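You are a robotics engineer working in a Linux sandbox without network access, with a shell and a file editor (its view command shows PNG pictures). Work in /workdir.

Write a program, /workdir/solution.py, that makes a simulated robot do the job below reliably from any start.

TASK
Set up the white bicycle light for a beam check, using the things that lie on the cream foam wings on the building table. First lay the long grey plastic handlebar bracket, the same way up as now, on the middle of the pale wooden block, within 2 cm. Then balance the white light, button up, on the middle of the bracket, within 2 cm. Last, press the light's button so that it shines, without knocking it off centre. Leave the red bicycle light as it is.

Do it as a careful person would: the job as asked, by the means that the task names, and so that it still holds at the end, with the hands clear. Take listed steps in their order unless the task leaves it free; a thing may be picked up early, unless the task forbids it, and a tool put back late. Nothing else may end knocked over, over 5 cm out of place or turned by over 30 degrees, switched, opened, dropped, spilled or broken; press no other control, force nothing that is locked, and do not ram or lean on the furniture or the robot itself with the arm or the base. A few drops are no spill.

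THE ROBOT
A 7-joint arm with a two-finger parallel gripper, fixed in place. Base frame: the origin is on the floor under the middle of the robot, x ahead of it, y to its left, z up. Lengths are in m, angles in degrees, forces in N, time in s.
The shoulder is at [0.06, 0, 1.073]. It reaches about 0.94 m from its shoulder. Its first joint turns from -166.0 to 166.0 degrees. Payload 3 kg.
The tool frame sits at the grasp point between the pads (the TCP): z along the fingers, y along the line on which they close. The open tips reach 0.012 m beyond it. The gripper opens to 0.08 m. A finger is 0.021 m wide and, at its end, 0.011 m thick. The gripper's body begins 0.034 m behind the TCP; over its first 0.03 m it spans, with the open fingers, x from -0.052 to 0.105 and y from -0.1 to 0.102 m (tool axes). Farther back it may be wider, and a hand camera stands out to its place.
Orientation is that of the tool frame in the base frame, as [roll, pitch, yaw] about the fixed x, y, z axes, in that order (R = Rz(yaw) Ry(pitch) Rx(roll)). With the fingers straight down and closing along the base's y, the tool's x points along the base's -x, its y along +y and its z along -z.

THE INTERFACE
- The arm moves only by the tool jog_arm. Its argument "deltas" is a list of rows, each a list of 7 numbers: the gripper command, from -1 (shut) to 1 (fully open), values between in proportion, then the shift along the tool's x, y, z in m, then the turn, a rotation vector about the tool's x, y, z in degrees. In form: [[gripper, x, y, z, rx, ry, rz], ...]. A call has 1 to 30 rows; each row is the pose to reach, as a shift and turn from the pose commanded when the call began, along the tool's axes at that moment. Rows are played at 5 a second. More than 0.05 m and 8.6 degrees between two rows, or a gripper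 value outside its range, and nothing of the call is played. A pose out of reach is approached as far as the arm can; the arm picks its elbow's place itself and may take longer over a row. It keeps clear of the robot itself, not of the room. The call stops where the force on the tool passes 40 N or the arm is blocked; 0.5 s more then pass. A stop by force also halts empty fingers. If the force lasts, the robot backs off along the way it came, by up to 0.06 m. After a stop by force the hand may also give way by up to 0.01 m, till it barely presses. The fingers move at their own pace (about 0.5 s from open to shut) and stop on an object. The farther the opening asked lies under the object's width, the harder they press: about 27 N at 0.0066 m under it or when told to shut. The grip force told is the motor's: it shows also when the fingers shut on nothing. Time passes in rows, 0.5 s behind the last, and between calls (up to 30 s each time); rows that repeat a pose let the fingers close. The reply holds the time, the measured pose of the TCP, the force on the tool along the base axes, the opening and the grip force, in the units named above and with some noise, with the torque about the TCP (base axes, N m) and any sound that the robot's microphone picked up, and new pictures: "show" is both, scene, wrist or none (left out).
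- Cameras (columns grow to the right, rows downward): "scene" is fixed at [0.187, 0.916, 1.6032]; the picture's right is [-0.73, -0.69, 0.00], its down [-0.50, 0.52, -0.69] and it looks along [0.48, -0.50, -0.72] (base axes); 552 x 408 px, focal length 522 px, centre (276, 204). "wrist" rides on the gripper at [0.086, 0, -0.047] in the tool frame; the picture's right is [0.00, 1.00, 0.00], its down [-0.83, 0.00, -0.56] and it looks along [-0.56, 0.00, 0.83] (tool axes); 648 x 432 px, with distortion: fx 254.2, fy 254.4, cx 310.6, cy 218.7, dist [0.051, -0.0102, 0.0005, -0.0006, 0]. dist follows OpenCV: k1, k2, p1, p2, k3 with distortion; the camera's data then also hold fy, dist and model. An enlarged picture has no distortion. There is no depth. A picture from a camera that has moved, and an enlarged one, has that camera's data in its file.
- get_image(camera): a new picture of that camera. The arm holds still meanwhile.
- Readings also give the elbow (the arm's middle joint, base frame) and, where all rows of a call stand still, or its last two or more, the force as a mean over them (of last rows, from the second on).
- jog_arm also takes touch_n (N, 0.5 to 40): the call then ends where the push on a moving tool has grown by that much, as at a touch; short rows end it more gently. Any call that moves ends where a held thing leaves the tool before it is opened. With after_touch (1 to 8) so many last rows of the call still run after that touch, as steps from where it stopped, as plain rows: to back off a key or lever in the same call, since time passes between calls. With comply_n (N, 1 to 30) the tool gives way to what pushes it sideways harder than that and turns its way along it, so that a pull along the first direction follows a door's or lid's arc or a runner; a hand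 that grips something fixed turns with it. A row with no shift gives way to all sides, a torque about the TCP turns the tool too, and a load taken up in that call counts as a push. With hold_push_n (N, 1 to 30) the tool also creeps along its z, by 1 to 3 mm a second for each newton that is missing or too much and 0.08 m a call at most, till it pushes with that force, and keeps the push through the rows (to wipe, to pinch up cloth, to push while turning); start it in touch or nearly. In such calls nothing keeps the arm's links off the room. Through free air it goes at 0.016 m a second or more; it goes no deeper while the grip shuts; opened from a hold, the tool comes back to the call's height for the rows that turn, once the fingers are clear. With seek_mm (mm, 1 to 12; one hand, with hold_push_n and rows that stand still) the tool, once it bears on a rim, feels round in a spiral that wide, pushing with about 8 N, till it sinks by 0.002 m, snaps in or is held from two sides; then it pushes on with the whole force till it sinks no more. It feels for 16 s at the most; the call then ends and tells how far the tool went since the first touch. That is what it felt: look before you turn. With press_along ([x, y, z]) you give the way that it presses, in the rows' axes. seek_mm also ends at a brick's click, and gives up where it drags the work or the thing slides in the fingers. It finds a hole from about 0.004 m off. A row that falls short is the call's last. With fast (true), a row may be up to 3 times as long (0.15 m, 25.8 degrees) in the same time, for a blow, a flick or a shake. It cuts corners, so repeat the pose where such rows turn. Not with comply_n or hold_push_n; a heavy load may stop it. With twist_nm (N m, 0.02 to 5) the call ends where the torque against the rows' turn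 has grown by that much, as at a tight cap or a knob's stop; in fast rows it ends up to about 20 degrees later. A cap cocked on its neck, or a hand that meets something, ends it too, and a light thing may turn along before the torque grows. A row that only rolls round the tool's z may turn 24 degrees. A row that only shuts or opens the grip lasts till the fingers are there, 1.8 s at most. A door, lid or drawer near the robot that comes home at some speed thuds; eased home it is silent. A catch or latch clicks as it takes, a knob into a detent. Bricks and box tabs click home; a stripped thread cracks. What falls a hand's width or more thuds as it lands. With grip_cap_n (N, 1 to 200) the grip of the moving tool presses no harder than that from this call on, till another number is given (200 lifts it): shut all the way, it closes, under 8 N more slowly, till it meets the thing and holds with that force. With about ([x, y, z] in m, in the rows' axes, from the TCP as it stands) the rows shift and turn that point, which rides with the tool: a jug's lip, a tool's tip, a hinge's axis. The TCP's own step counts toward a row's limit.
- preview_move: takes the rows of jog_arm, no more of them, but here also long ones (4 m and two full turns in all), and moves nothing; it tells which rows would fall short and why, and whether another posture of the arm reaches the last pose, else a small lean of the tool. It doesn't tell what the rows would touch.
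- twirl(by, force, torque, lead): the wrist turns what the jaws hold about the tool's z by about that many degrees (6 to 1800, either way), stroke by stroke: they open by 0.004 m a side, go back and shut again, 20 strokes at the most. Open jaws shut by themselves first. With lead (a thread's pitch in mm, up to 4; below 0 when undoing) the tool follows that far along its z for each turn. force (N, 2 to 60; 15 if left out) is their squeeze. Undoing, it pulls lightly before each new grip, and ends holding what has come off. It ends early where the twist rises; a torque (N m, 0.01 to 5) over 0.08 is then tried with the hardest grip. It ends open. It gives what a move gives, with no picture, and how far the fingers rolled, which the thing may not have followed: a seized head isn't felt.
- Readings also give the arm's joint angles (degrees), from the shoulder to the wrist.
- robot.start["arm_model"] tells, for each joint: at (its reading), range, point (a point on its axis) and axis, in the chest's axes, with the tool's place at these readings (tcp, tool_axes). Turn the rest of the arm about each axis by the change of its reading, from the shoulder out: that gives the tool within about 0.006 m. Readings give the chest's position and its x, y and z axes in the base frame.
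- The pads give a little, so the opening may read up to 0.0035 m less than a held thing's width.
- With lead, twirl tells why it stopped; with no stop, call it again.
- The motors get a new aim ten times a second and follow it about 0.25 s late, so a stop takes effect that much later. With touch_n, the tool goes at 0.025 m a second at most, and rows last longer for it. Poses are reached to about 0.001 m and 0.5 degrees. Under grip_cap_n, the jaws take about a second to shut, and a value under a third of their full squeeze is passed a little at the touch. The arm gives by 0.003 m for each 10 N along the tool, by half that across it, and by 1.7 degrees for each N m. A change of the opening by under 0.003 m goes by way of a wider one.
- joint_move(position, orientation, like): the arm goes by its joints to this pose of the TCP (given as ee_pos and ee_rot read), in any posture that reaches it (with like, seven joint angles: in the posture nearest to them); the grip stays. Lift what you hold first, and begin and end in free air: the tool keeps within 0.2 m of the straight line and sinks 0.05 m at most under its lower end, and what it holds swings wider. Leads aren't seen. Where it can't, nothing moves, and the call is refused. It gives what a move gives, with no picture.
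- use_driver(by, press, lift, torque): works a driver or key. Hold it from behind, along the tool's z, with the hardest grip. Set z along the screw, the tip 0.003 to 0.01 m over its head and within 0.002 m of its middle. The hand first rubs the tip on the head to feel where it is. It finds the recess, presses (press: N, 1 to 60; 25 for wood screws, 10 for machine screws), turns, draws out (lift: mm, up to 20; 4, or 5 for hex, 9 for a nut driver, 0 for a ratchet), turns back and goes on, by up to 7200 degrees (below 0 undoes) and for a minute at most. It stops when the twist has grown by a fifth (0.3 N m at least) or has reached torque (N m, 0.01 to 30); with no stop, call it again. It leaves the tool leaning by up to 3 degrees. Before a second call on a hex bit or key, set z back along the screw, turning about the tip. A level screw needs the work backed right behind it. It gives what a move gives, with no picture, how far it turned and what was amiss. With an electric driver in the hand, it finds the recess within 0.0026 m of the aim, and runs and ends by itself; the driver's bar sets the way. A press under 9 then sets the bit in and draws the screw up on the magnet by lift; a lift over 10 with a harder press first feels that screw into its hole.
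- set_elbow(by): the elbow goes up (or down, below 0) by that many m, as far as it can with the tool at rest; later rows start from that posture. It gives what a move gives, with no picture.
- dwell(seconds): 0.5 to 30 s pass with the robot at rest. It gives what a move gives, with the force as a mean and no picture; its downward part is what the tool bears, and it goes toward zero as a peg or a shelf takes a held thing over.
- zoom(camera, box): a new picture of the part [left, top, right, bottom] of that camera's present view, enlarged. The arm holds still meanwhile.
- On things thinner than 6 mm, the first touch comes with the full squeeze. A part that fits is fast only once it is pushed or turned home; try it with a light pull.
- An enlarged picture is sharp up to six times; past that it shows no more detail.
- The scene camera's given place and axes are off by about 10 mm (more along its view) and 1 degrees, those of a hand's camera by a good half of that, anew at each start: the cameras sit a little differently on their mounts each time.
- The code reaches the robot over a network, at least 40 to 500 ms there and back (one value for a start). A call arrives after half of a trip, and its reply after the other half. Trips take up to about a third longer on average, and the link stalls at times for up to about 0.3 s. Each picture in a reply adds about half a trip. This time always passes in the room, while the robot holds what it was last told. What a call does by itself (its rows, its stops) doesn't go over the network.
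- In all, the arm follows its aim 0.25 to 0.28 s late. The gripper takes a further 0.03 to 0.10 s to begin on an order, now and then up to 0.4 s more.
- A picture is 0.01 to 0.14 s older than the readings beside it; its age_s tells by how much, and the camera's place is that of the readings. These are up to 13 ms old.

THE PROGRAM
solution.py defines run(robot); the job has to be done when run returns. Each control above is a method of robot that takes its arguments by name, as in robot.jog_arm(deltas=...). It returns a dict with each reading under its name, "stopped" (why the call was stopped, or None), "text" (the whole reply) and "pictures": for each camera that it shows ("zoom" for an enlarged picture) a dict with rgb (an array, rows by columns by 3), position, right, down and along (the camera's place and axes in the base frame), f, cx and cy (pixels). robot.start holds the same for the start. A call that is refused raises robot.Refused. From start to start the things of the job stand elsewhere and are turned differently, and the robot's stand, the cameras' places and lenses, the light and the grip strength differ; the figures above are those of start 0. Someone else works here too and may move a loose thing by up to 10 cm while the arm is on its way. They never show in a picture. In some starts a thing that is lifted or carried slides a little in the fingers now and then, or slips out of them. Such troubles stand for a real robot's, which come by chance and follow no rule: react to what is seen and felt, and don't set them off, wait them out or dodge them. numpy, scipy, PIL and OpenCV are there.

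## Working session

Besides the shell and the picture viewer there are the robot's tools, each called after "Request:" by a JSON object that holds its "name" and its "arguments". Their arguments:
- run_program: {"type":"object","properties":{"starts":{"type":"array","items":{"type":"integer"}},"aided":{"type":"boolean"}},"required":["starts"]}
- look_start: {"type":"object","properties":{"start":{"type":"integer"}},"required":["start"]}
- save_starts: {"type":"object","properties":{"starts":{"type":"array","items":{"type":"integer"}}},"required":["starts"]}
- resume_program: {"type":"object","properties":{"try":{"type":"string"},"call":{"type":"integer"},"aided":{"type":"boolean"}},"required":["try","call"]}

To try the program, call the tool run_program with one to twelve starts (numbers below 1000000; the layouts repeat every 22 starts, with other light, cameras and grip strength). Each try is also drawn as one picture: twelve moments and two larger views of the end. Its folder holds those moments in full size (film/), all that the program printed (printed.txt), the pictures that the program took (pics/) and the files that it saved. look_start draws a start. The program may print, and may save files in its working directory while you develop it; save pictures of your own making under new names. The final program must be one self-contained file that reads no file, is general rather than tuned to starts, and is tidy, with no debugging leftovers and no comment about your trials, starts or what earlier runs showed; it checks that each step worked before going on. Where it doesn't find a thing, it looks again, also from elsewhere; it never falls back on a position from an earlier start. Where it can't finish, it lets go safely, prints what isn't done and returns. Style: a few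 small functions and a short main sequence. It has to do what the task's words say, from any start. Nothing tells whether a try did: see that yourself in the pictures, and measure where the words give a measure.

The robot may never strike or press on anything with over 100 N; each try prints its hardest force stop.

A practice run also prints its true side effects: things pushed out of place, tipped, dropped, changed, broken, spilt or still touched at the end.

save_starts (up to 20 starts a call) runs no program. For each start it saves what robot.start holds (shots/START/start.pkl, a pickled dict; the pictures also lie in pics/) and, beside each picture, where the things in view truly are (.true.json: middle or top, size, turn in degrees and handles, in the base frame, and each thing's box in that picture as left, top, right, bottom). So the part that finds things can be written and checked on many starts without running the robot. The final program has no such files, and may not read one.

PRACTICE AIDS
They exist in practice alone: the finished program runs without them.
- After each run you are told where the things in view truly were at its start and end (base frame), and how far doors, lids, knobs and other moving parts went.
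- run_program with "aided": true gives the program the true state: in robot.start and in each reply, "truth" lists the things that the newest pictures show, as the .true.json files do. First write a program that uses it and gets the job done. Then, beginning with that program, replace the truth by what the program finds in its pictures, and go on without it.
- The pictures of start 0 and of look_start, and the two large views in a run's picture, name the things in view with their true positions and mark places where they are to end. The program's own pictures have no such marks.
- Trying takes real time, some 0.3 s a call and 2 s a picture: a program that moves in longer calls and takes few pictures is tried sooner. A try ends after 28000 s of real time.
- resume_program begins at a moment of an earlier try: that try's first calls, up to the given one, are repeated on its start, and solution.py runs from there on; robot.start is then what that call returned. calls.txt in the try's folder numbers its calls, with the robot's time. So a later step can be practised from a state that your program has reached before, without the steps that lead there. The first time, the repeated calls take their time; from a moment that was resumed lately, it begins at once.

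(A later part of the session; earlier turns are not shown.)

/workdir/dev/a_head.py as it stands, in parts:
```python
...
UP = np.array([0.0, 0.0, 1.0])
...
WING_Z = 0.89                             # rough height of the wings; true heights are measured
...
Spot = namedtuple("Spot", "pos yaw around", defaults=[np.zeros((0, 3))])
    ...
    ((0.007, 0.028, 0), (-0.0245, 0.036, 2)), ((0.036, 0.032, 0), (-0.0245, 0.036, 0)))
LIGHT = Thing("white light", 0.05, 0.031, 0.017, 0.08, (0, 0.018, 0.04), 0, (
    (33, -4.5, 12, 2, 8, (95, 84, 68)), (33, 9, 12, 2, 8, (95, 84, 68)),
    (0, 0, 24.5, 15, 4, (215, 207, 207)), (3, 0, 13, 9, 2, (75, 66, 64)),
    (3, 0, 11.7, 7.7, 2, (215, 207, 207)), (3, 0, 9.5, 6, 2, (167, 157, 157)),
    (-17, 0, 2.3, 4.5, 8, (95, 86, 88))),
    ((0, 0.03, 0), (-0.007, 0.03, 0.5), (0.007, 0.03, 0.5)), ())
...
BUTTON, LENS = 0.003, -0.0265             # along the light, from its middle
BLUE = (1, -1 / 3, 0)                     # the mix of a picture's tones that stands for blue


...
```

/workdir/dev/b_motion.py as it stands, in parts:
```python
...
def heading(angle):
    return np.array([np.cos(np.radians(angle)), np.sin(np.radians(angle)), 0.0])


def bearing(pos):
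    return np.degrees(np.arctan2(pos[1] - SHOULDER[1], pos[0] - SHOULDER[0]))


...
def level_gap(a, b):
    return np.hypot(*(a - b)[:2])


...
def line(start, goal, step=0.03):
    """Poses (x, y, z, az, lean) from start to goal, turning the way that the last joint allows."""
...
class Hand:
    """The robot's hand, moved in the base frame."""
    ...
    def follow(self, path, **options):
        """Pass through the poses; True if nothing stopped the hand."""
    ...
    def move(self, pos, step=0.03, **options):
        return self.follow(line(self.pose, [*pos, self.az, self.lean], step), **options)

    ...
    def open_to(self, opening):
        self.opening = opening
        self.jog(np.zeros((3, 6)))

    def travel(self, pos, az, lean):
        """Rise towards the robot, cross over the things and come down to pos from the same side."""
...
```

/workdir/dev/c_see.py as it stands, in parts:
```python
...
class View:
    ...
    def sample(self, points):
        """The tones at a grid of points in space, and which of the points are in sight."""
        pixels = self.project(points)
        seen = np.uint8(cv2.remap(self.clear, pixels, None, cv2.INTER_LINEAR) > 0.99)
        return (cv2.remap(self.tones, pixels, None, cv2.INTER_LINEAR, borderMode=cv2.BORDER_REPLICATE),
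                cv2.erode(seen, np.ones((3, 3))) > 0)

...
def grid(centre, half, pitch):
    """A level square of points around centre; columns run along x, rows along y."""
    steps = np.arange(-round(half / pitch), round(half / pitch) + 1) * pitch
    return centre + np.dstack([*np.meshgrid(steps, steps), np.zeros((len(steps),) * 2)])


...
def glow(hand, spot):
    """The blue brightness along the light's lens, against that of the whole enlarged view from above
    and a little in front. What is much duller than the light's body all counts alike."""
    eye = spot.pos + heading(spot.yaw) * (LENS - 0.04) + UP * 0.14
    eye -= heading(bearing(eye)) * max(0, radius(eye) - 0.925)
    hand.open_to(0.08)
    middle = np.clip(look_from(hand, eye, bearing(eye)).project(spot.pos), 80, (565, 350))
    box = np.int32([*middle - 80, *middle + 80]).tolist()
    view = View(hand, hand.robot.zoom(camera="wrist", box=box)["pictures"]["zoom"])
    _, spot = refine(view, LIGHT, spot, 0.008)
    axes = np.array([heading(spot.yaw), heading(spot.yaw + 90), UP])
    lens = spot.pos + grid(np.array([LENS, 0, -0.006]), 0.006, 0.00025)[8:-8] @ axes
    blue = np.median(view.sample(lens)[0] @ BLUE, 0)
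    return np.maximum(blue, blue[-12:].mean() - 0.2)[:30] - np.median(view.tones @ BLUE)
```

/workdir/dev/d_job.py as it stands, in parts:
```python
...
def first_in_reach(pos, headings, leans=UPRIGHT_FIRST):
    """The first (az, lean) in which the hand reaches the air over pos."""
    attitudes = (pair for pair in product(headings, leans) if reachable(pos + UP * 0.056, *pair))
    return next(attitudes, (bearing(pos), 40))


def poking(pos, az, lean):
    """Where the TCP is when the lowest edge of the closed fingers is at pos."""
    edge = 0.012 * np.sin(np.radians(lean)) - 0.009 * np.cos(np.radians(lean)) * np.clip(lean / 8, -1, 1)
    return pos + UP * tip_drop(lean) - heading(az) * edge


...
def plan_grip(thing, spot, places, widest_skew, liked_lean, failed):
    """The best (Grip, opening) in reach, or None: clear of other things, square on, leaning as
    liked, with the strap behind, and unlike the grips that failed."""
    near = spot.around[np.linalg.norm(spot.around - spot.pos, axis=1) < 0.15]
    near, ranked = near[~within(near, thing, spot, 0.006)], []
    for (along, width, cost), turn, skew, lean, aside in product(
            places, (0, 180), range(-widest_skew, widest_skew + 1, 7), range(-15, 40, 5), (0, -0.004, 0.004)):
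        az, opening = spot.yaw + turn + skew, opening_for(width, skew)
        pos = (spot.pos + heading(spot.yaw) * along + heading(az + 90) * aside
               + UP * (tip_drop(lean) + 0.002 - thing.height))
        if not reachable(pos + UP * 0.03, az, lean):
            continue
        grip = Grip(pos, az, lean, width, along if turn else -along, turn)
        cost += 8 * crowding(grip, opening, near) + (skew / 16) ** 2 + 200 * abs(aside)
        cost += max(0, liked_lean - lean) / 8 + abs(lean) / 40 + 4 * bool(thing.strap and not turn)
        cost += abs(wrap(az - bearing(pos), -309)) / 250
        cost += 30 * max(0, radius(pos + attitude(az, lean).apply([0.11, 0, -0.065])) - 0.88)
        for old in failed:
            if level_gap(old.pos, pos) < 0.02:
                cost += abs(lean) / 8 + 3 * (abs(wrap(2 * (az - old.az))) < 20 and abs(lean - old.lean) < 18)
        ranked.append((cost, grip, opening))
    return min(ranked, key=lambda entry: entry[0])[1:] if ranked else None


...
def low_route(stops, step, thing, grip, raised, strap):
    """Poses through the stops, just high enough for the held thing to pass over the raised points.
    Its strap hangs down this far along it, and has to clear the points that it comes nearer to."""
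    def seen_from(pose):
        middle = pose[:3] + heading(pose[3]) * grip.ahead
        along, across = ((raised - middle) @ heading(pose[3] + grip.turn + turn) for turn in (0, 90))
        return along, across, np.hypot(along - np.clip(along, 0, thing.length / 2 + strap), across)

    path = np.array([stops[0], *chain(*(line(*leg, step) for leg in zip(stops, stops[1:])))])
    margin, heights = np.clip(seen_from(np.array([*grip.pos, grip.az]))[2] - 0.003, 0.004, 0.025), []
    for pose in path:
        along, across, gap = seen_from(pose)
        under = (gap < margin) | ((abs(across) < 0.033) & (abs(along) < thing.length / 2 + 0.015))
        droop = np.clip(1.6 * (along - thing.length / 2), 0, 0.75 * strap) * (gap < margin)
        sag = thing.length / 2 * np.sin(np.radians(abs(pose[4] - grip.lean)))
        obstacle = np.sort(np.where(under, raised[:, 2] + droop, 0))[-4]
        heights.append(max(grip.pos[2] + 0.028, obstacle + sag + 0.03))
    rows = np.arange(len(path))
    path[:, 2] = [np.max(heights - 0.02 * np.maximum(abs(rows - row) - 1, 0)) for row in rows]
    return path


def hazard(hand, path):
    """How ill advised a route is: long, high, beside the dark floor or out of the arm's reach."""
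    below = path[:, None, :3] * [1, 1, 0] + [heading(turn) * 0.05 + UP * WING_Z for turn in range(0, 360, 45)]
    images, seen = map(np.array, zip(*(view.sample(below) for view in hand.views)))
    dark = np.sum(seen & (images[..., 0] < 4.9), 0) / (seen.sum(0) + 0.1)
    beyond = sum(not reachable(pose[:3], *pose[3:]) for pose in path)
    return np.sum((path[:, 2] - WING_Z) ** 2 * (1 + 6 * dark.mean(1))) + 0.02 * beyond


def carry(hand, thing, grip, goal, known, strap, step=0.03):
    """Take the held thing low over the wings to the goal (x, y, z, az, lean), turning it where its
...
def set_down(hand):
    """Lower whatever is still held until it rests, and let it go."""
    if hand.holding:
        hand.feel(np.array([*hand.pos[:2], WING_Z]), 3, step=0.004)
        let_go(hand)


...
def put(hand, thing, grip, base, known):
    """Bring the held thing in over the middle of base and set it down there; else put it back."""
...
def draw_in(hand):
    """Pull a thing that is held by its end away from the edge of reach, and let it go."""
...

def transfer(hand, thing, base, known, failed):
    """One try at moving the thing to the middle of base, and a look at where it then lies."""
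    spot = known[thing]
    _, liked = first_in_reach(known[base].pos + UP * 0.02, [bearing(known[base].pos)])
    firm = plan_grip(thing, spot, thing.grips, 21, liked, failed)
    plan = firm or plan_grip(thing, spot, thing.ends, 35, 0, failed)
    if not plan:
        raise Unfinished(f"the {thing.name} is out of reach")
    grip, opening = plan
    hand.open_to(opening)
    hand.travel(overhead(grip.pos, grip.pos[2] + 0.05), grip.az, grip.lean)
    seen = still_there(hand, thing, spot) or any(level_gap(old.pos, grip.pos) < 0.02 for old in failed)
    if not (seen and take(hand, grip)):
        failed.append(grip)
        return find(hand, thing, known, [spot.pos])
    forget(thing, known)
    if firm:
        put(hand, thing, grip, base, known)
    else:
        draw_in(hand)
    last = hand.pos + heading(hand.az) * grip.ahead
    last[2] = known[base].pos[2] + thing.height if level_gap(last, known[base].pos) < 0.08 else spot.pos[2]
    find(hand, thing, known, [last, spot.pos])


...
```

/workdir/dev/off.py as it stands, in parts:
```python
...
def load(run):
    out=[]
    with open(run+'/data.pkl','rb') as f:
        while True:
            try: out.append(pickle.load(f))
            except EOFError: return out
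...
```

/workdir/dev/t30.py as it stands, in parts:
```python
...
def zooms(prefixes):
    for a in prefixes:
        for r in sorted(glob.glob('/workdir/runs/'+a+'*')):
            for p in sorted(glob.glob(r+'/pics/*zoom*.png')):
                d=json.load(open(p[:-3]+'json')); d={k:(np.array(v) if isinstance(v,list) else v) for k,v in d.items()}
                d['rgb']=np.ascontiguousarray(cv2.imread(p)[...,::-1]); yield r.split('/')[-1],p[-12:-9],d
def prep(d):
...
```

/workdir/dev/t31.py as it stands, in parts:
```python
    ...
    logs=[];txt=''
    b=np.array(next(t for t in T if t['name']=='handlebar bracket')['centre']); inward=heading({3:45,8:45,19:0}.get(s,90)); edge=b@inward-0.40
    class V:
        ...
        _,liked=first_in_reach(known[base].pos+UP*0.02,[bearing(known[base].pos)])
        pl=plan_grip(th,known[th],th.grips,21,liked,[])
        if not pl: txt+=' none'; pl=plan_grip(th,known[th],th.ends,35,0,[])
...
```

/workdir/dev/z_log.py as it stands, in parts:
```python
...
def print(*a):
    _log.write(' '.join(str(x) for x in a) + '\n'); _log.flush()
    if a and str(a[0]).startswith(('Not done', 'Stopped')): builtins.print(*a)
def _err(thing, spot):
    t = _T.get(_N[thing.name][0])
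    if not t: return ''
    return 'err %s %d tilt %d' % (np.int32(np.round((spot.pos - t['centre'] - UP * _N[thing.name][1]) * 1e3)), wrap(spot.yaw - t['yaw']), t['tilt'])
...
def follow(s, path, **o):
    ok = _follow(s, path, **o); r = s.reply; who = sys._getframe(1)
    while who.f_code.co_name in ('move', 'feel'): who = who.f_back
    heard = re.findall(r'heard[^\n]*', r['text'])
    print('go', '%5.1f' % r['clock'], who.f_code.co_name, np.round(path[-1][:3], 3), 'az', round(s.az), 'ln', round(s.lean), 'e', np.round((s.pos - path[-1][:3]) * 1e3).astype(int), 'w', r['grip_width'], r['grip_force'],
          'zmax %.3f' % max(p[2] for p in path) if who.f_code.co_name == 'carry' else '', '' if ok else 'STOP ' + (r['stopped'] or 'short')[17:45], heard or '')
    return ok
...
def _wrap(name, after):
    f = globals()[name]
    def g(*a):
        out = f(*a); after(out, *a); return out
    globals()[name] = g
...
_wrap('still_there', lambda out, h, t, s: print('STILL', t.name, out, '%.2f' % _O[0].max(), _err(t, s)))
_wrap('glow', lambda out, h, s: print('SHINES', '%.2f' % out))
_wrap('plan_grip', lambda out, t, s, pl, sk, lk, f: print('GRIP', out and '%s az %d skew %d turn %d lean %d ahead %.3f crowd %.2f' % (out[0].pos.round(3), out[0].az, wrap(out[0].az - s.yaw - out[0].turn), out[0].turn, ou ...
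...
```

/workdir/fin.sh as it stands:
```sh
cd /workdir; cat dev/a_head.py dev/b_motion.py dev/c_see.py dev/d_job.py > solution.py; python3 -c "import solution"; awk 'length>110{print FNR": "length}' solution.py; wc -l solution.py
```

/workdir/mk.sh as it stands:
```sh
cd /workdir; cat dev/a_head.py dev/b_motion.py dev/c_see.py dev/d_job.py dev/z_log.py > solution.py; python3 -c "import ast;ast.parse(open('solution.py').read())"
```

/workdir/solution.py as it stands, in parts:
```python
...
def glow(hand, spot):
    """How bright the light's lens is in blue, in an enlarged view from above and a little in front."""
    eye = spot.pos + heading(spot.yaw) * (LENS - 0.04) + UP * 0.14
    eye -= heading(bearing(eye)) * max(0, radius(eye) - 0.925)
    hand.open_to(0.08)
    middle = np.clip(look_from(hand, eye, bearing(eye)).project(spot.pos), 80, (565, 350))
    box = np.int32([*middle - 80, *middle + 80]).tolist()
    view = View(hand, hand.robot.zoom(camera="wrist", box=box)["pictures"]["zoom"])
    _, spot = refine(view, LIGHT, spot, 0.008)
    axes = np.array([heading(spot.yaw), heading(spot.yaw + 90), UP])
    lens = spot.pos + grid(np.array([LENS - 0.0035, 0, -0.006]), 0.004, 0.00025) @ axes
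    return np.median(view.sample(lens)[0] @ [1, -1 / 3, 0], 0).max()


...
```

View /workdir/v/a.png

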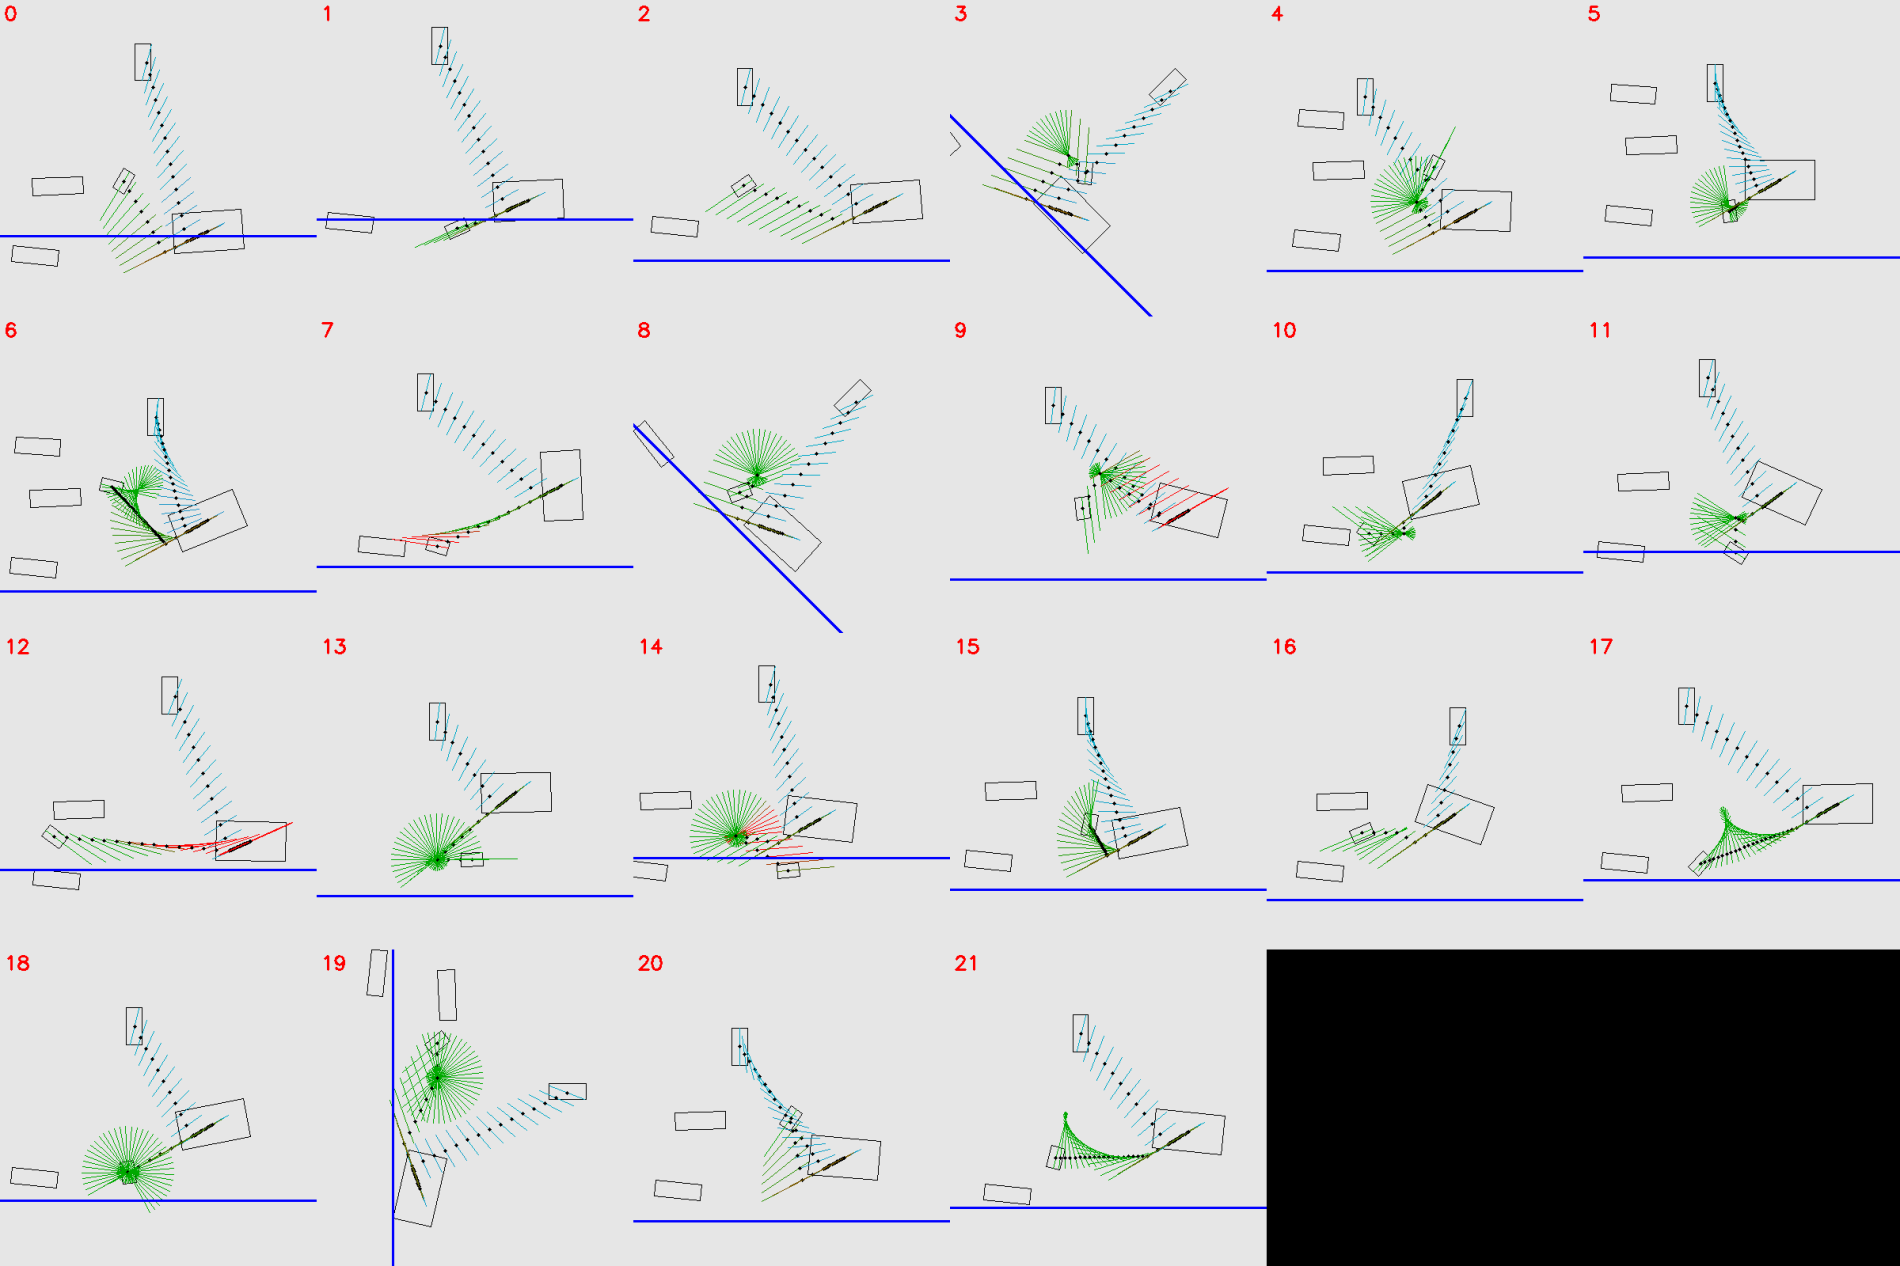

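```bash
cd /workdir && python3 - <<'E'
p='dev/d_job.py'; s=open(p).read()
s=s.replace('''    margin, heights = np.clip(seen_from(np.array([*grip.pos, grip.az]))[2] - 0.003, 0.004, 0.025), []
''','''    at_rest, beneath = seen_from(np.array([*grip.pos, grip.az]))[2], raised[:, 2] < grip.pos[2] - 0.01
    margin, heights = np.clip(at_rest - 0.003, 0.01 * beneath, 0.025), []
''').replace("0, 0.75 * strap)","0, strap)").replace("heading(turn) * 0.05 + UP * WING_Z","heading(turn) * 0.07 + UP * WING_Z")
open(p,'w').write(s)
p='dev/a_head.py'; s=open(p).read()
s=s.replace("0.017, 0.08, (0,","0.017, 0.06, (0,"); open(p,'w').write(s)
p='dev/t31.py'; s=open(p).read()
s=s.replace("edge=b@inward-0.40","edge=min([np.array(t['centre'])@inward for t in T if t['name']=='blue battery pack']+[b@inward-0.35])-0.05 if s in(3,8,19) else None; edge=edge or EDGE(T,inward)")
s=s.replace("ims=[]\n","""ims=[]
def EDGE(T,inward):
    w=[np.array(t['centre'])@inward-0.05 for t in T if t['name']=='blue battery pack']+[np.array(t['centre'])@inward-0.21 for t in T if t['name']=='white battery pack']
    return min(w) if w else 0.28
""")
open(p,'w').write(s)
E
cd dev && python3 t31.py | cut -d'|' -f1,3; sed 's/th.grips,21/th.grips,28/' t31.py > t33.py; python3 t33.py | cut -d'|' -f1,3 | grep -E '^(9|12|18) '; grep -h GRIP ../runs/0*start12/log.txt
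```

```text
0  none | white skew   0 ln  0 turn 180 rows 24 zmax  58  risk 127 0.5s
1  | white skew   0 ln  0 turn 180 rows 22 zmax  49  risk   0 0.4s
2  | white skew   0 ln 15 turn 180 rows 26 zmax  52  risk  33 0.3s
3  none | white skew   0 ln  0 turn 180 rows 29 zmax  57  risk 112 0.5s
4  | white skew   0 ln  0 turn 180 rows 44 zmax  56  risk  97 0.7s
5  | white skew   0 ln  0 turn 180 rows 38 zmax  49  risk   0 0.7s
6  | white skew   0 ln  0 turn 180 rows 47 zmax  56  risk  97 0.7s
7  | white skew   7 ln 30 turn 180 rows 25 zmax  41  risk   0 0.3s
8  none | white skew   0 ln  0 turn 180 rows 36 zmax  51  risk  22 0.6s
9  | white skew   0 ln  0 turn   0 rows 49 zmax 112  risk 1450 1.2s
10  | white skew   0 ln  0 turn 180 rows 32 zmax  48  risk   0 0.4s
11  | white skew   0 ln  5 turn 180 rows 27 zmax  44  risk   0 0.4s
12  none | white skew   0 ln 15 turn   0 rows 35 zmax 111  risk 1495 1.3s
13  | white skew   0 ln  0 turn 180 rows 53 zmax  44  risk   0 0.7s
14  none | white skew   0 ln  0 turn 180 rows 54 zmax  46  risk   0 0.7s
15  | white skew   0 ln  0 turn 180 rows 35 zmax  52  risk  37 0.7s
16  | white skew   0 ln  0 turn 180 rows 22 zmax  50  risk   7 0.3s
17  | white skew   0 ln 30 turn 180 rows 39 zmax  41  risk   0 0.6s
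18  | white skew  21 ln 20 turn 180 rows 60 zmax  44  risk   0 0.8s
19  | white skew   0 ln 25 turn 180 rows 51 zmax  51  risk  19 0.8s
20  | white skew   0 ln  0 turn 180 rows 22 zmax  56  risk  97 0.4s
21  | white skew   0 ln 25 turn 180 rows 36 zmax  47  risk   0 0.9s
9  | white skew -28 ln  0 turn 180 rows 23 zmax  52  risk  37 0.3s
12  none | white skew   0 ln 15 turn   0 rows 35 zmax 111  risk 1495 1.5s
18  | white skew  21 ln 20 turn 180 rows 60 zmax  44  risk   0 0.9s
GRIP Grip(pos=array([0.602     , 0.715     , 0.90467153]), az=70.0, lean=35, width=0.032, ahead=0.036) liked 14
GRIP Grip(pos=array([0.57542534, 0.70417941, 0.90667153]), az=70.0, lean=35, width=0.028, ahead=0.007) liked 14
GRIP Grip(pos=array([0.338     , 0.427     , 0.90577464]), az=-44.0, lean=15, width=0.03, ahead=0) liked 16
GRIP Grip(pos=array([0.338 , 0.427 , 0.9035]), az=-37.0, lean=0, width=0.03, ahead=0) liked 16
GRIP Grip(pos=array([0.338 , 0.427 , 0.9035]), az=143.0, lean=0, width=0.03, ahead=0) liked 16
GRIP Grip(pos=array([0.338 , 0.427 , 0.9035]), az=-51.0, lean=0, width=0.03, ahead=0) liked 16
GRIP None liked 14
GRIP [0.603 0.716 0.904] az 429 skew -21 turn 180 lean 35 ahead 0.036 crowd 0.00 liked 0
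GRIP [0.581 0.696 0.908] az 420 skew 0 turn 180 lean 35 ahead 0.007 crowd 0.00 liked 14
GRIP [0.341 0.431 0.906] az 324 skew 0 turn 0 lean 15 ahead 0.000 crowd 0.00 liked 14
GRIP [0.338 0.428 0.905] az 504 skew 0 turn 180 lean -5 ahead 0.000 crowd 0.00 liked 14
GRIP [0.338 0.428 0.902] az 308 skew -14 turn 0 lean 0 ahead 0.000 crowd 0.00 liked 14
```

```bash
cd /workdir && python3 - <<'E'
p='dev/d_job.py'; s=open(p).read()
s=s.replace("4 * bool(thing.strap and not turn)","2.5 * bool(thing.strap and not turn)")
s=s.replace('''def transfer(''','''def turn_round(hand, thing, grip, goal, known):
    """Lay a thing that is held strap first down short of the goal, with its strap towards the robot."""
    pos = goal + (grip.pos - goal) * 0.17 / level_gap(grip.pos, goal)
    carry(hand, thing, grip, [*pos, bearing(pos) + 180, grip.lean], known, thing.strap)
    set_down(hand)


def transfer(''')
s=s.replace('''    if firm:
        put(hand, thing, grip, base, known)
    else:
        draw_in(hand)
''','''    if not firm:
        draw_in(hand)
    elif thing.strap and not grip.turn and level_gap(grip.pos, known[base].pos) > 0.15:
        turn_round(hand, thing, grip, known[base].pos, known)
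    else:
        put(hand, thing, grip, base, known)
''')
open(p,'w').write(s)
p='dev/z_log.py'; s=open(p).read()
s=s.replace("_wrap('glow', lambda out, h, s: print('SHINES', '%.2f' % out))","""_P = [np.zeros(30)]
_wrap('glow', lambda out, h, s: (print('SHINES', '%.2f' % np.max(out - maximum_filter1d(_P[0], 13))), _P.__setitem__(0, out)))""")
s=s.replace("'zmax %.3f' % max(p[2] for p in path)","'zmax %.3f rows %d' % (max(p[2] for p in path), len(path))")
open(p,'w').write(s)
E
cat > dev/t34.py <<'E'
from t30 import *
P=[]
for r,n,d in zooms(['023','033','034']):
    view,s,spot=prep(d)
    axes = np.array([heading(spot.yaw), heading(spot.yaw + 90), UP])
    lens = spot.pos + grid(np.array([LENS, 0, -0.006]), 0.006, 0.00025)[8:-8] @ axes
    blue = np.median(view.sample(lens)[0] @ BLUE, 0)
    P.append((r,n,np.maximum(blue, blue[-12:].mean() - 0.2)[:30] - np.median(view.tones @ BLUE)))
for a,b in zip(P[::2],P[1::2]): print(a[0],a[1],'%.2f'%np.max(b[2]-maximum_filter1d(a[2],13)),'reverse %.2f'%np.max(a[2]-maximum_filter1d(b[2],13)))
E
cd dev && python3 t34.py; cd ..; sh mk.sh
```

```text
023_start42 127 0.58 reverse 0.01
023_start43 123 0.52 reverse -0.01
023_start44 206 0.03 reverse -0.02
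023_start44 234 0.41 reverse 0.01
023_start45 125 0.47 reverse 0.02
023_start46 124 0.44 reverse 0.03
023_start47 146 0.40 reverse 0.03
033_start66 148 0.47 reverse -0.01
033_start67 124 -0.00 reverse 0.02
033_start67 182 0.40 reverse -0.01
033_start68 121 0.43 reverse 0.02
033_start69 178 0.45 reverse -0.04
033_start70 145 0.41 reverse -0.01
033_start71 152 0.50 reverse 0.00
033_start72 120 0.46 reverse -0.01
034_start73 171 0.10 reverse -0.03
```

```bash
cd /workdir && python3 - <<'E'
p='dev/c_see.py'; s=open(p).read()
a=s.index('    """The blue brightness along'); b=s.index('    eye = spot.pos + heading(spot.yaw) * (LENS')
s=s[:a]+'''    """How bright it is in blue along the light's lens, against its body, in an enlarged view from
    above and a little in front."""
'''+s[b:]
s=s.replace('''@ BLUE, 0)
    return np.maximum(blue, blue[-12:].mean() - 0.2)[:30] - np.median(view.tones @ BLUE)''','''@ [1, -1 / 3, 0], 0)
    return np.maximum(blue[:30] - np.median(blue[-12:]), -0.2)''')
open(p,'w').write(s)
p='dev/a_head.py'; s=open(p).read()
s=s.replace("BLUE = (1, -1 / 3, 0)                     # the mix of a picture's tones that stands for blue\n",""); open(p,'w').write(s)
p='dev/t34.py'; s=open(p).read()
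s=s.replace("@ BLUE, 0)","@ [1,-1/3,0], 0)").replace("np.maximum(blue, blue[-12:].mean() - 0.2)[:30] - np.median(view.tones @ BLUE)","np.maximum(blue[:30] - np.median(blue[-12:]), -0.2)"); open(p,'w').write(s)
E
cd dev && python3 t34.py; cd ..; sh mk.sh; grep -n 'def press' -A3 runs/034_start73/solution.py | head -3; tail -32 runs/034_start73/calls.txt | awk '{printf "%s:%s:%s ", $1,$2,substr($4,1,3)}'
```

```text
023_start42 127 0.59 reverse 0.00
023_start43 123 0.49 reverse 0.00
023_start44 206 0.01 reverse 0.00
023_start44 234 0.41 reverse 0.00
023_start45 125 0.48 reverse 0.00
023_start46 124 0.49 reverse 0.00
023_start47 146 0.42 reverse 0.00
033_start66 148 0.47 reverse 0.00
033_start67 124 0.00 reverse 0.01
033_start67 182 0.40 reverse 0.00
033_start68 121 0.48 reverse 0.00
033_start69 178 0.43 reverse 0.00
033_start70 145 0.43 reverse 0.00
033_start71 152 0.51 reverse 0.00
033_start72 120 0.45 reverse 0.00
034_start73 171 0.06 reverse 0.00
734:def press(hand, spot, force):
735-    """Press the light's button straight down, with the lowest edge of the closed fingers."""
736-    button = spot.pos + heading(spot.yaw) * BUTTON + UP * 0.002
132:274.6:jog 133:275.0:get 134:276.9:jog 135:277.3:get 136:279.0:jog 137:279.3:get 138:285.8:jog 139:287.1:joi 140:288.4:jog 141:294.4:jog 142:294.9:get 143:295.4:zoo 144:297.6:jog 145:298.9:joi 146:300.4:jog 147:305.5:jog 148:307.4:jog 149:310.3:joi 150:311.6:jog 151:317.7:jog 152:318.1:get 153:318.6:zoo 154:320.4:jog 155:322.4:joi 156:323.7:jog 157:327.8:jog 158:328.1:get 159:330.1:jog 160:330.5:get 161:332.2:jog 162:332.5:get 163:337.9:jog 
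```

```bash
cd /workdir && cat e.sh; head -20 dev/x3.py; cat > dev/x5.py <<'E'

def run(robot):
    import pickle
    hand = Hand(robot); hand.mount = np.array(MOUNT); hand.opening = hand.width
    if 'arm_model' not in robot.start: robot.start['arm_model'] = MODEL
    spot = Spot(np.array([0.814, 0.470, 0.942]), 210)
    def press2(force, step, backs):
        button = spot.pos + heading(spot.yaw) * BUTTON + UP * 0.002
        az, lean = first_in_reach(button, [30])
        pos = poking(button, az, lean)
        hand.open_to(0)
        hand.travel(pos + UP * 0.012, az, lean)
        down = line(hand.pose, [*(pos - UP * 0.009), az, lean], step)
        if backs:
            back = line(down[-1], [*(pos + UP * 0.02), az, lean], 0.015)
            hand.follow([*down, *back], touch_n=force, after_touch=3)
        else:
            hand.follow(down, touch_n=force)
            print('TEXT', hand.reply['text'][:900].replace('\n', ' / '))
            hand.move(pos + UP * 0.02)
    before = glow(hand, spot)
    for force, step, backs in [(2.5, .001, 1)] * 3 + [(5, .001, 1)] * 3 + [(2.5, .001, 0)] * 3 + [(5, .001, 0)] * 3 + [(8, .002, 1)] * 3:
        press2(force, step, backs)
        after = glow(hand, spot)
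        print('RESULT', force, step, backs, 'on %.2f off %.2f' % (np.max(after - maximum_filter1d(before, 13)), np.max(before - maximum_filter1d(after, 13))))
        before = after
E
python3 - <<'E'
import sys,pickle; sys.path.insert(0,'dev')
from off import load
D=load('/workdir/runs/034_start73'); 
m=pickle.load(open('/workdir/shots/7/start.pkl','rb'))['arm_model']
open('/workdir/dev/x5c.py','w').write('MOUNT=%r\nMODEL=%r\n'%(D[-1]['mount'].tolist(),m))
E
cat dev/a_head.py dev/b_motion.py dev/c_see.py dev/d_job.py dev/z_log.py dev/x5c.py dev/x5.py > solution.py
```

```text
for r in "$@"; do echo == $r; grep -E 'END|SEE side|STOP' $r/log.txt | sed "s/  */ /g; s/'name.*'centre'//; s/'size[^]]*\]//; s/, 'foot.*//; s/END //; s/array//" | grep -v '^lands\|^place' | cut -c1-130; tail -3 $r/printed.txt; done

def run(robot):
    RMAX = 0.68
    hand = Hand(robot); known = {}; rng = np.random.default_rng(1)
    views = survey(hand); T = {x['name']: x for v in [0] for x in robot.get_image(camera='scene')['truth']}
    find(hand, LIGHT, known, sightings(views, LIGHT))
    def where(p):
        look_from(hand, p + UP * .25, bearing(p))
        t = _T.get('white bicycle light'); print('END truth', t); return t
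    things = {}
    for d in [pickle.load(f) for f in [open('data.pkl', 'rb')] for _ in range(7)]: things.update({x['name']: np.array(x['centre']) for x in d['truth']})
    wings = [np.array(x['centre']) for d in [pickle.load(f) for f in [open('data.pkl', 'rb')] for _ in range(7)] for x in d['truth'] if 'wing' in x['name']]
    mid = (things['white bicycle light'] + things['spruce block'] + things['handlebar bracket'] + things['red bicycle light']) / 4
    P = grid(mid, .12, .01).reshape(-1, 3); O = np.array([p for n, p in things.items() if not any(w in n for w in ('wing', 'board', 'white bic', 'white light', 'strap'))])
    place = max(P, key=lambda p: min(np.linalg.norm(O - p, axis=1).min(), .16) - .5 * max(0, radius(p) - RMAX) - .1 * level_gap(p, mid)); place = place - heading(bearing(place)) * 0.025; print('END place', place)
    t = where(known[LIGHT].pos); done = 0
    for trial in range(8):
        if not t or done >= 4: break
        if not 30 < t['tilt'] < 150:
            c = np.array(t['centre']); c[2] += .0085; find(hand, LIGHT, known, [c]); spot = known[LIGHT]; roll = rng.choice([-1, 1]) * rng.uniform(60, 72)
```

Request:
{"name": "resume_program", "arguments": {"try": "034_start73", "call": 137, "aided": true}}

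```text
start 73: the program ran to its end; ended at 670 s after 177 calls; force stops 0; side effects: none; picture: runs/035_start73/film.png
truly, at the start (base frame, m): handlebar bracket middle [0.493, 0.682, 0.9], turned -90.0 degrees; spruce block middle [0.807, 0.468, 0.897], turned 93.0 degrees; white bicycle light middle [0.522, 0.329, 0.903], turned 164.0 degrees; white light button middle [0.519, 0.331, 0.912], slid to -0.0 (shut 0.0, open 0.001); blue battery pack middle [0.393, 0.329, 0.915], turned -96.0 degrees; balance lead middle [0.302, 0.324, 0.911], turned to -0.1 degrees (shut -80.0, open 80.0); rubber strap middle [0.471, 0.348, 0.896], turned to 0.2 degrees (shut -85.0, open 85.0); black battery lead middle [0.317, 0.331, 0.898], turned to -0.3 degrees (shut -70.0, open 70.0); red battery lead middle [0.314, 0.345, 0.9], turned to -0.5 degrees (shut -70.0, open 70.0); foam wing middle [0.389, 0.432, 0.884], turned -90.0 degrees
truly, at the end (base frame, m): handlebar bracket middle [0.625, 0.566, 0.901], turned -127.0 degrees; spruce block middle [0.815, 0.451, 0.898], turned 94.0 degrees; white bicycle light middle [0.529, 0.383, 0.9], turned -161.0 degrees; white light button middle [0.526, 0.382, 0.91], slid to -0.0 (shut 0.0, open 0.001); rubber strap middle [0.827, 0.631, 0.896], turned to 0.2 degrees (shut -85.0, open 85.0); red light button middle [0.775, 0.65, 0.91], slid to -0.0 (shut 0.0, open 0.001); red bicycle light middle [0.772, 0.65, 0.9], turned 0.0 degrees; rubber strap middle [0.476, 0.369, 0.895], turned to 0.2 degrees (shut -85.0, open 85.0); white battery pack middle [0.444, 0.489, 0.904], turned -88.0 degrees; foam wing middle [0.389, 0.432, 0.884], turned -90.0 degrees; metal servo middle [0.8, 0.875, 1.076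], turned -78.0 degrees; fibreboard building board middle [0.473, 0.555, 0.874], turned -90.0 degrees; blue battery pack middle [0.403, 0.607, 0.914], turned -94.0 degrees; brushless motor middle [1.014, 0.843, 1.066], turned -70.0 degrees; motor bell middle [1.014, 0.843, 1.078], turned to -0.0 degrees (shut 0.0, open 360.0); foam wing middle [0.385, 0.688, 0.883], turned -90.0 degrees
truly, parts that move: white light button slides from 0 (shut) to 1 (open) mm: -0 at the start, -0 to -0 on the way, -0 at the end; balance lead turns from -80 (shut) to 80 (open) degrees: -0.1 at the start, -1.2 to -0.1 on the way, -1.2 at the end; rubber strap turns from -85 (shut) to 85 (open) degrees: 0.2 at the start, 0.2 to 0.2 on the way, 0.2 at the end; black battery lead turns from -70 (shut) to 70 (open) degrees: -0.3 at the start, -0.5 to -0.3 on the way, -0.5 at the end; red battery lead turns from -70 (shut) to 70 (open) degrees: -0.5 at the start, -0.6 to -0.5 on the way, -0.6 at the end; balance lead turns from -80 (shut) to 80 (open) degrees: -0.9 at the start, -1.2 to -0.9 on the way, -1.2 at the end; black battery lead turns from -70 (shut) to 70 (open) degrees: -0.4 at the start, -0.5 to -0.4 on the way, -0.5 at the end; balance lead turns from -80 (shut) to 80 (open) degrees: -0.1 at the start, -0.2 to -0.1 on the way, -0.2 at the end
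```

```bash
cd /workdir && cat > dev/x5.py <<'E'

def switch_on(hand, known):
    spot = known[LIGHT]
    def press2(force, step, backs):
        button = spot.pos + heading(spot.yaw) * BUTTON + UP * 0.002
        az, lean = first_in_reach(button, [spot.yaw + 180])
        pos = poking(button, az, lean)
        hand.open_to(0)
        hand.travel(pos + UP * 0.012, az, lean)
        down = line(hand.pose, [*(pos - UP * 0.009), az, lean], step)
        if backs:
            back = line(down[-1], [*(pos + UP * 0.02), az, lean], 0.015)
            hand.follow([*down, *back], touch_n=force, after_touch=3)
        else:
            hand.follow(down, touch_n=force)
            print('TEXT', hand.reply['text'][:900].replace('\n', ' / '))
            hand.move(pos + UP * 0.02)
    before = glow(hand, spot)
    for force, step, backs in [(2.5, .001, 1)] * 3 + [(5, .001, 1)] * 3 + [(2.5, .001, 0)] * 3 + [(5, .001, 0)] * 3 + [(8, .002, 1)] * 3:
        press2(force, step, backs)
        after = glow(hand, spot)
        print('RESULT', force, step, backs, 'on %.2f off %.2f' % (np.max(after - maximum_filter1d(before, 13)), np.max(before - maximum_filter1d(after, 13))), _err(LIGHT, spot))
        before = after
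    return True
E
cat dev/a_head.py dev/b_motion.py dev/c_see.py dev/d_job.py dev/z_log.py dev/x5.py > solution.py
```

```text
(no output)
```

Request:
{"name": "run_program", "arguments": {"starts": [73,9], "aided": true}}

```text
start 73: the program ran to its end; ended at 598 s after 266 calls; force stops 0; side effects: none; picture: runs/036_start73/film.png
truly, at the start (base frame, m): handlebar bracket middle [0.493, 0.682, 0.9], turned -90.0 degrees; spruce block middle [0.807, 0.468, 0.897], turned 93.0 degrees; white bicycle light middle [0.522, 0.329, 0.903], turned 164.0 degrees; white light button middle [0.519, 0.331, 0.912], slid to -0.0 (shut 0.0, open 0.001); blue battery pack middle [0.393, 0.329, 0.915], turned -96.0 degrees; balance lead middle [0.302, 0.324, 0.911], turned to -0.1 degrees (shut -80.0, open 80.0); rubber strap middle [0.471, 0.348, 0.896], turned to 0.2 degrees (shut -85.0, open 85.0); black battery lead middle [0.317, 0.331, 0.898], turned to -0.3 degrees (shut -70.0, open 70.0); red battery lead middle [0.314, 0.345, 0.9], turned to -0.5 degrees (shut -70.0, open 70.0); foam wing middle [0.389, 0.432, 0.884], turned -90.0 degrees
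truly, at the end (base frame, m): handlebar bracket middle [0.809, 0.472, 0.917], turned -153.0 degrees; spruce block middle [0.807, 0.468, 0.897], turned 93.0 degrees; white bicycle light middle [0.824, 0.485, 0.935], turned -151.0 degrees; white light button middle [0.821, 0.484, 0.944], slid to -0.0 (shut 0.0, open 0.001); rubber strap middle [0.774, 0.462, 0.931], turned to -1.8 degrees (shut -85.0, open 85.0); red light button middle [0.775, 0.65, 0.91], slid to -0.0 (shut 0.0, open 0.001); rubber strap middle [0.827, 0.631, 0.896], turned to 0.2 degrees (shut -85.0, open 85.0); red bicycle light middle [0.772, 0.65, 0.9], turned 0.0 degrees; foam wing middle [0.389, 0.432, 0.884], turned -90.0 degrees; white battery pack middle [0.444, 0.49, 0.904], turned -88.0 degrees; blue battery pack middle [0.393, 0.329, 0.915], turned -96.0 degrees; fibreboard building board middle [0.473, 0.555, 0.874], turned -90.0 degrees; blue battery pack middle [0.403, 0.607, 0.914], turned -94.0 degrees; black battery lead middle [0.363, 0.479, 0.892], turned to -0.5 degrees (shut -70.0, open 70.0); foam wing middle [0.385, 0.688, 0.883], turned -90.0 degrees
truly, parts that move: white light button slides from 0 (shut) to 1 (open) mm: -0 at the start, -0 to 0.8 on the way, -0 at the end; balance lead turns from -80 (shut) to 80 (open) degrees: -0.1 at the start, -3.5 to -0 on the way, -3.5 at the end; rubber strap turns from -85 (shut) to 85 (open) degrees: 0.2 at the start, 0.2 to 0.5 on the way, 0.5 at the end; black battery lead turns from -70 (shut) to 70 (open) degrees: -0.3 at the start, -0.5 to -0.3 on the way, -0.5 at the end; red battery lead turns from -70 (shut) to 70 (open) degrees: -0.5 at the start, -0.6 to -0.5 on the way, -0.6 at the end; balance lead turns from -80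 (shut) to 80 (open) degrees: -0.9 at the start, -1.1 to -0.9 on the way, -1.1 at the end; black battery lead turns from -70 (shut) to 70 (open) degrees: -0.4 at the start, -0.5 to -0.4 on the way, -0.5 at the end; balance lead turns from -80 (shut) to 80 (open) degrees: -0.1 at the start, -0.1 to -0.1 on the way, -0.1 at the end

start 9: the program ran to its end; ended at 553 s after 311 calls; force stops 0; side effects: none; picture: runs/036_start9/film.png
truly, at the start (base frame, m): handlebar bracket middle [0.392, 0.693, 0.902], turned -90.0 degrees; spruce block middle [0.704, 0.452, 0.9], turned -14.0 degrees; white bicycle light middle [0.46, 0.457, 0.899], turned -83.0 degrees; white light button middle [0.461, 0.455, 0.909], slid to -0.0 (shut 0.0, open 0.001); red battery lead middle [0.105, 0.389, 0.922], turned to -0.3 degrees (shut -70.0, open 70.0); red battery lead middle [0.149, 0.414, 0.925], turned to -0.0 degrees (shut -80.0, open 80.0); silver battery pack marked 5 middle [0.022, 0.386, 0.91], turned -92.0 degrees; black battery lead middle [0.109, 0.38, 0.915], turned to -0.2 degrees (shut -70.0, open 70.0); black battery lead middle [0.133, 0.407, 0.913], turned to -0.0 degrees (shut -80.0, open 80.0); balance lead middle [0.119, 0.381, 0.905], turned to -0.1 degrees (shut -80.0, open 80.0); silver battery pack marked 7 middle [0.06, 0.538, 0.903], turned -88.0 degrees; balance lead middle [0.15, 0.532, 0.914], turned to -0.0 degrees (shut -80.0, open 80.0); black battery lead middle [0.139, 0.521, 0.906], turned to -0.2 degrees (shut -70.0, open 70.0); black battery lead middle [0.172, 0.489, 0.903], turned to 0.0 degrees (shut -80.0, open 80.0); red battery lead middle [0.164, 0.485, 0.897], turned to 0.0 degrees (shut -80.0, open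 80.0); black battery lead middle [0.179, 0.416, 0.902], turned to 0.0 degrees (shut -80.0, open 80.0)
truly, at the end (base frame, m): handlebar bracket middle [0.708, 0.457, 0.92], turned 27.0 degrees; spruce block middle [0.704, 0.452, 0.9], turned -14.0 degrees; white bicycle light middle [0.711, 0.457, 0.938], turned -154.0 degrees; white light button middle [0.709, 0.456, 0.948], slid to -0.0 (shut 0.0, open 0.001); rubber strap middle [0.66, 0.436, 0.933], turned to 5.7 degrees (shut -85.0, open 85.0); rubber strap middle [0.727, 0.681, 0.896], turned to 0.2 degrees (shut -85.0, open 85.0); red light button middle [0.675, 0.7, 0.91], slid to -0.0 (shut 0.0, open 0.001); red bicycle light middle [0.672, 0.7, 0.9], turned 0.0 degrees; foam wing middle [0.289, 0.482, 0.884], turned -90.0 degrees; white battery pack middle [0.344, 0.54, 0.904], turned -88.0 degrees; blue battery pack middle [0.293, 0.379, 0.915], turned -96.0 degrees
truly, parts that move: white light button slides from 0 (shut) to 1 (open) mm: -0 at the start, -0 to 0.9 on the way, -0 at the end; red battery lead turns from -70 (shut) to 70 (open) degrees: -0.3 at the start, -0.3 to -0.3 on the way, -0.3 at the end; red battery lead turns from -80 (shut) to 80 (open) degrees: -0 at the start, -0 to -0 on the way, -0 at the end; black battery lead turns from -70 (shut) to 70 (open) degrees: -0.2 at the start, -0.2 to -0.2 on the way, -0.2 at the end; black battery lead turns from -80 (shut) to 80 (open) degrees: -0 at the start, -0 to -0 on the way, -0 at the end; balance lead turns from -80 (shut) to 80 (open) degrees: -0.1 at the start, -0.1 to -0.1 on the way, -0.1 at the end; balance lead turns from -80 (shut) to 80 (open) degrees: -0 at the start, -0 to -0 on the way, -0 at the end; black battery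 lead turns from -70 (shut) to 70 (open) degrees: -0.2 at the start, -0.2 to -0.2 on the way, -0.2 at the end
```

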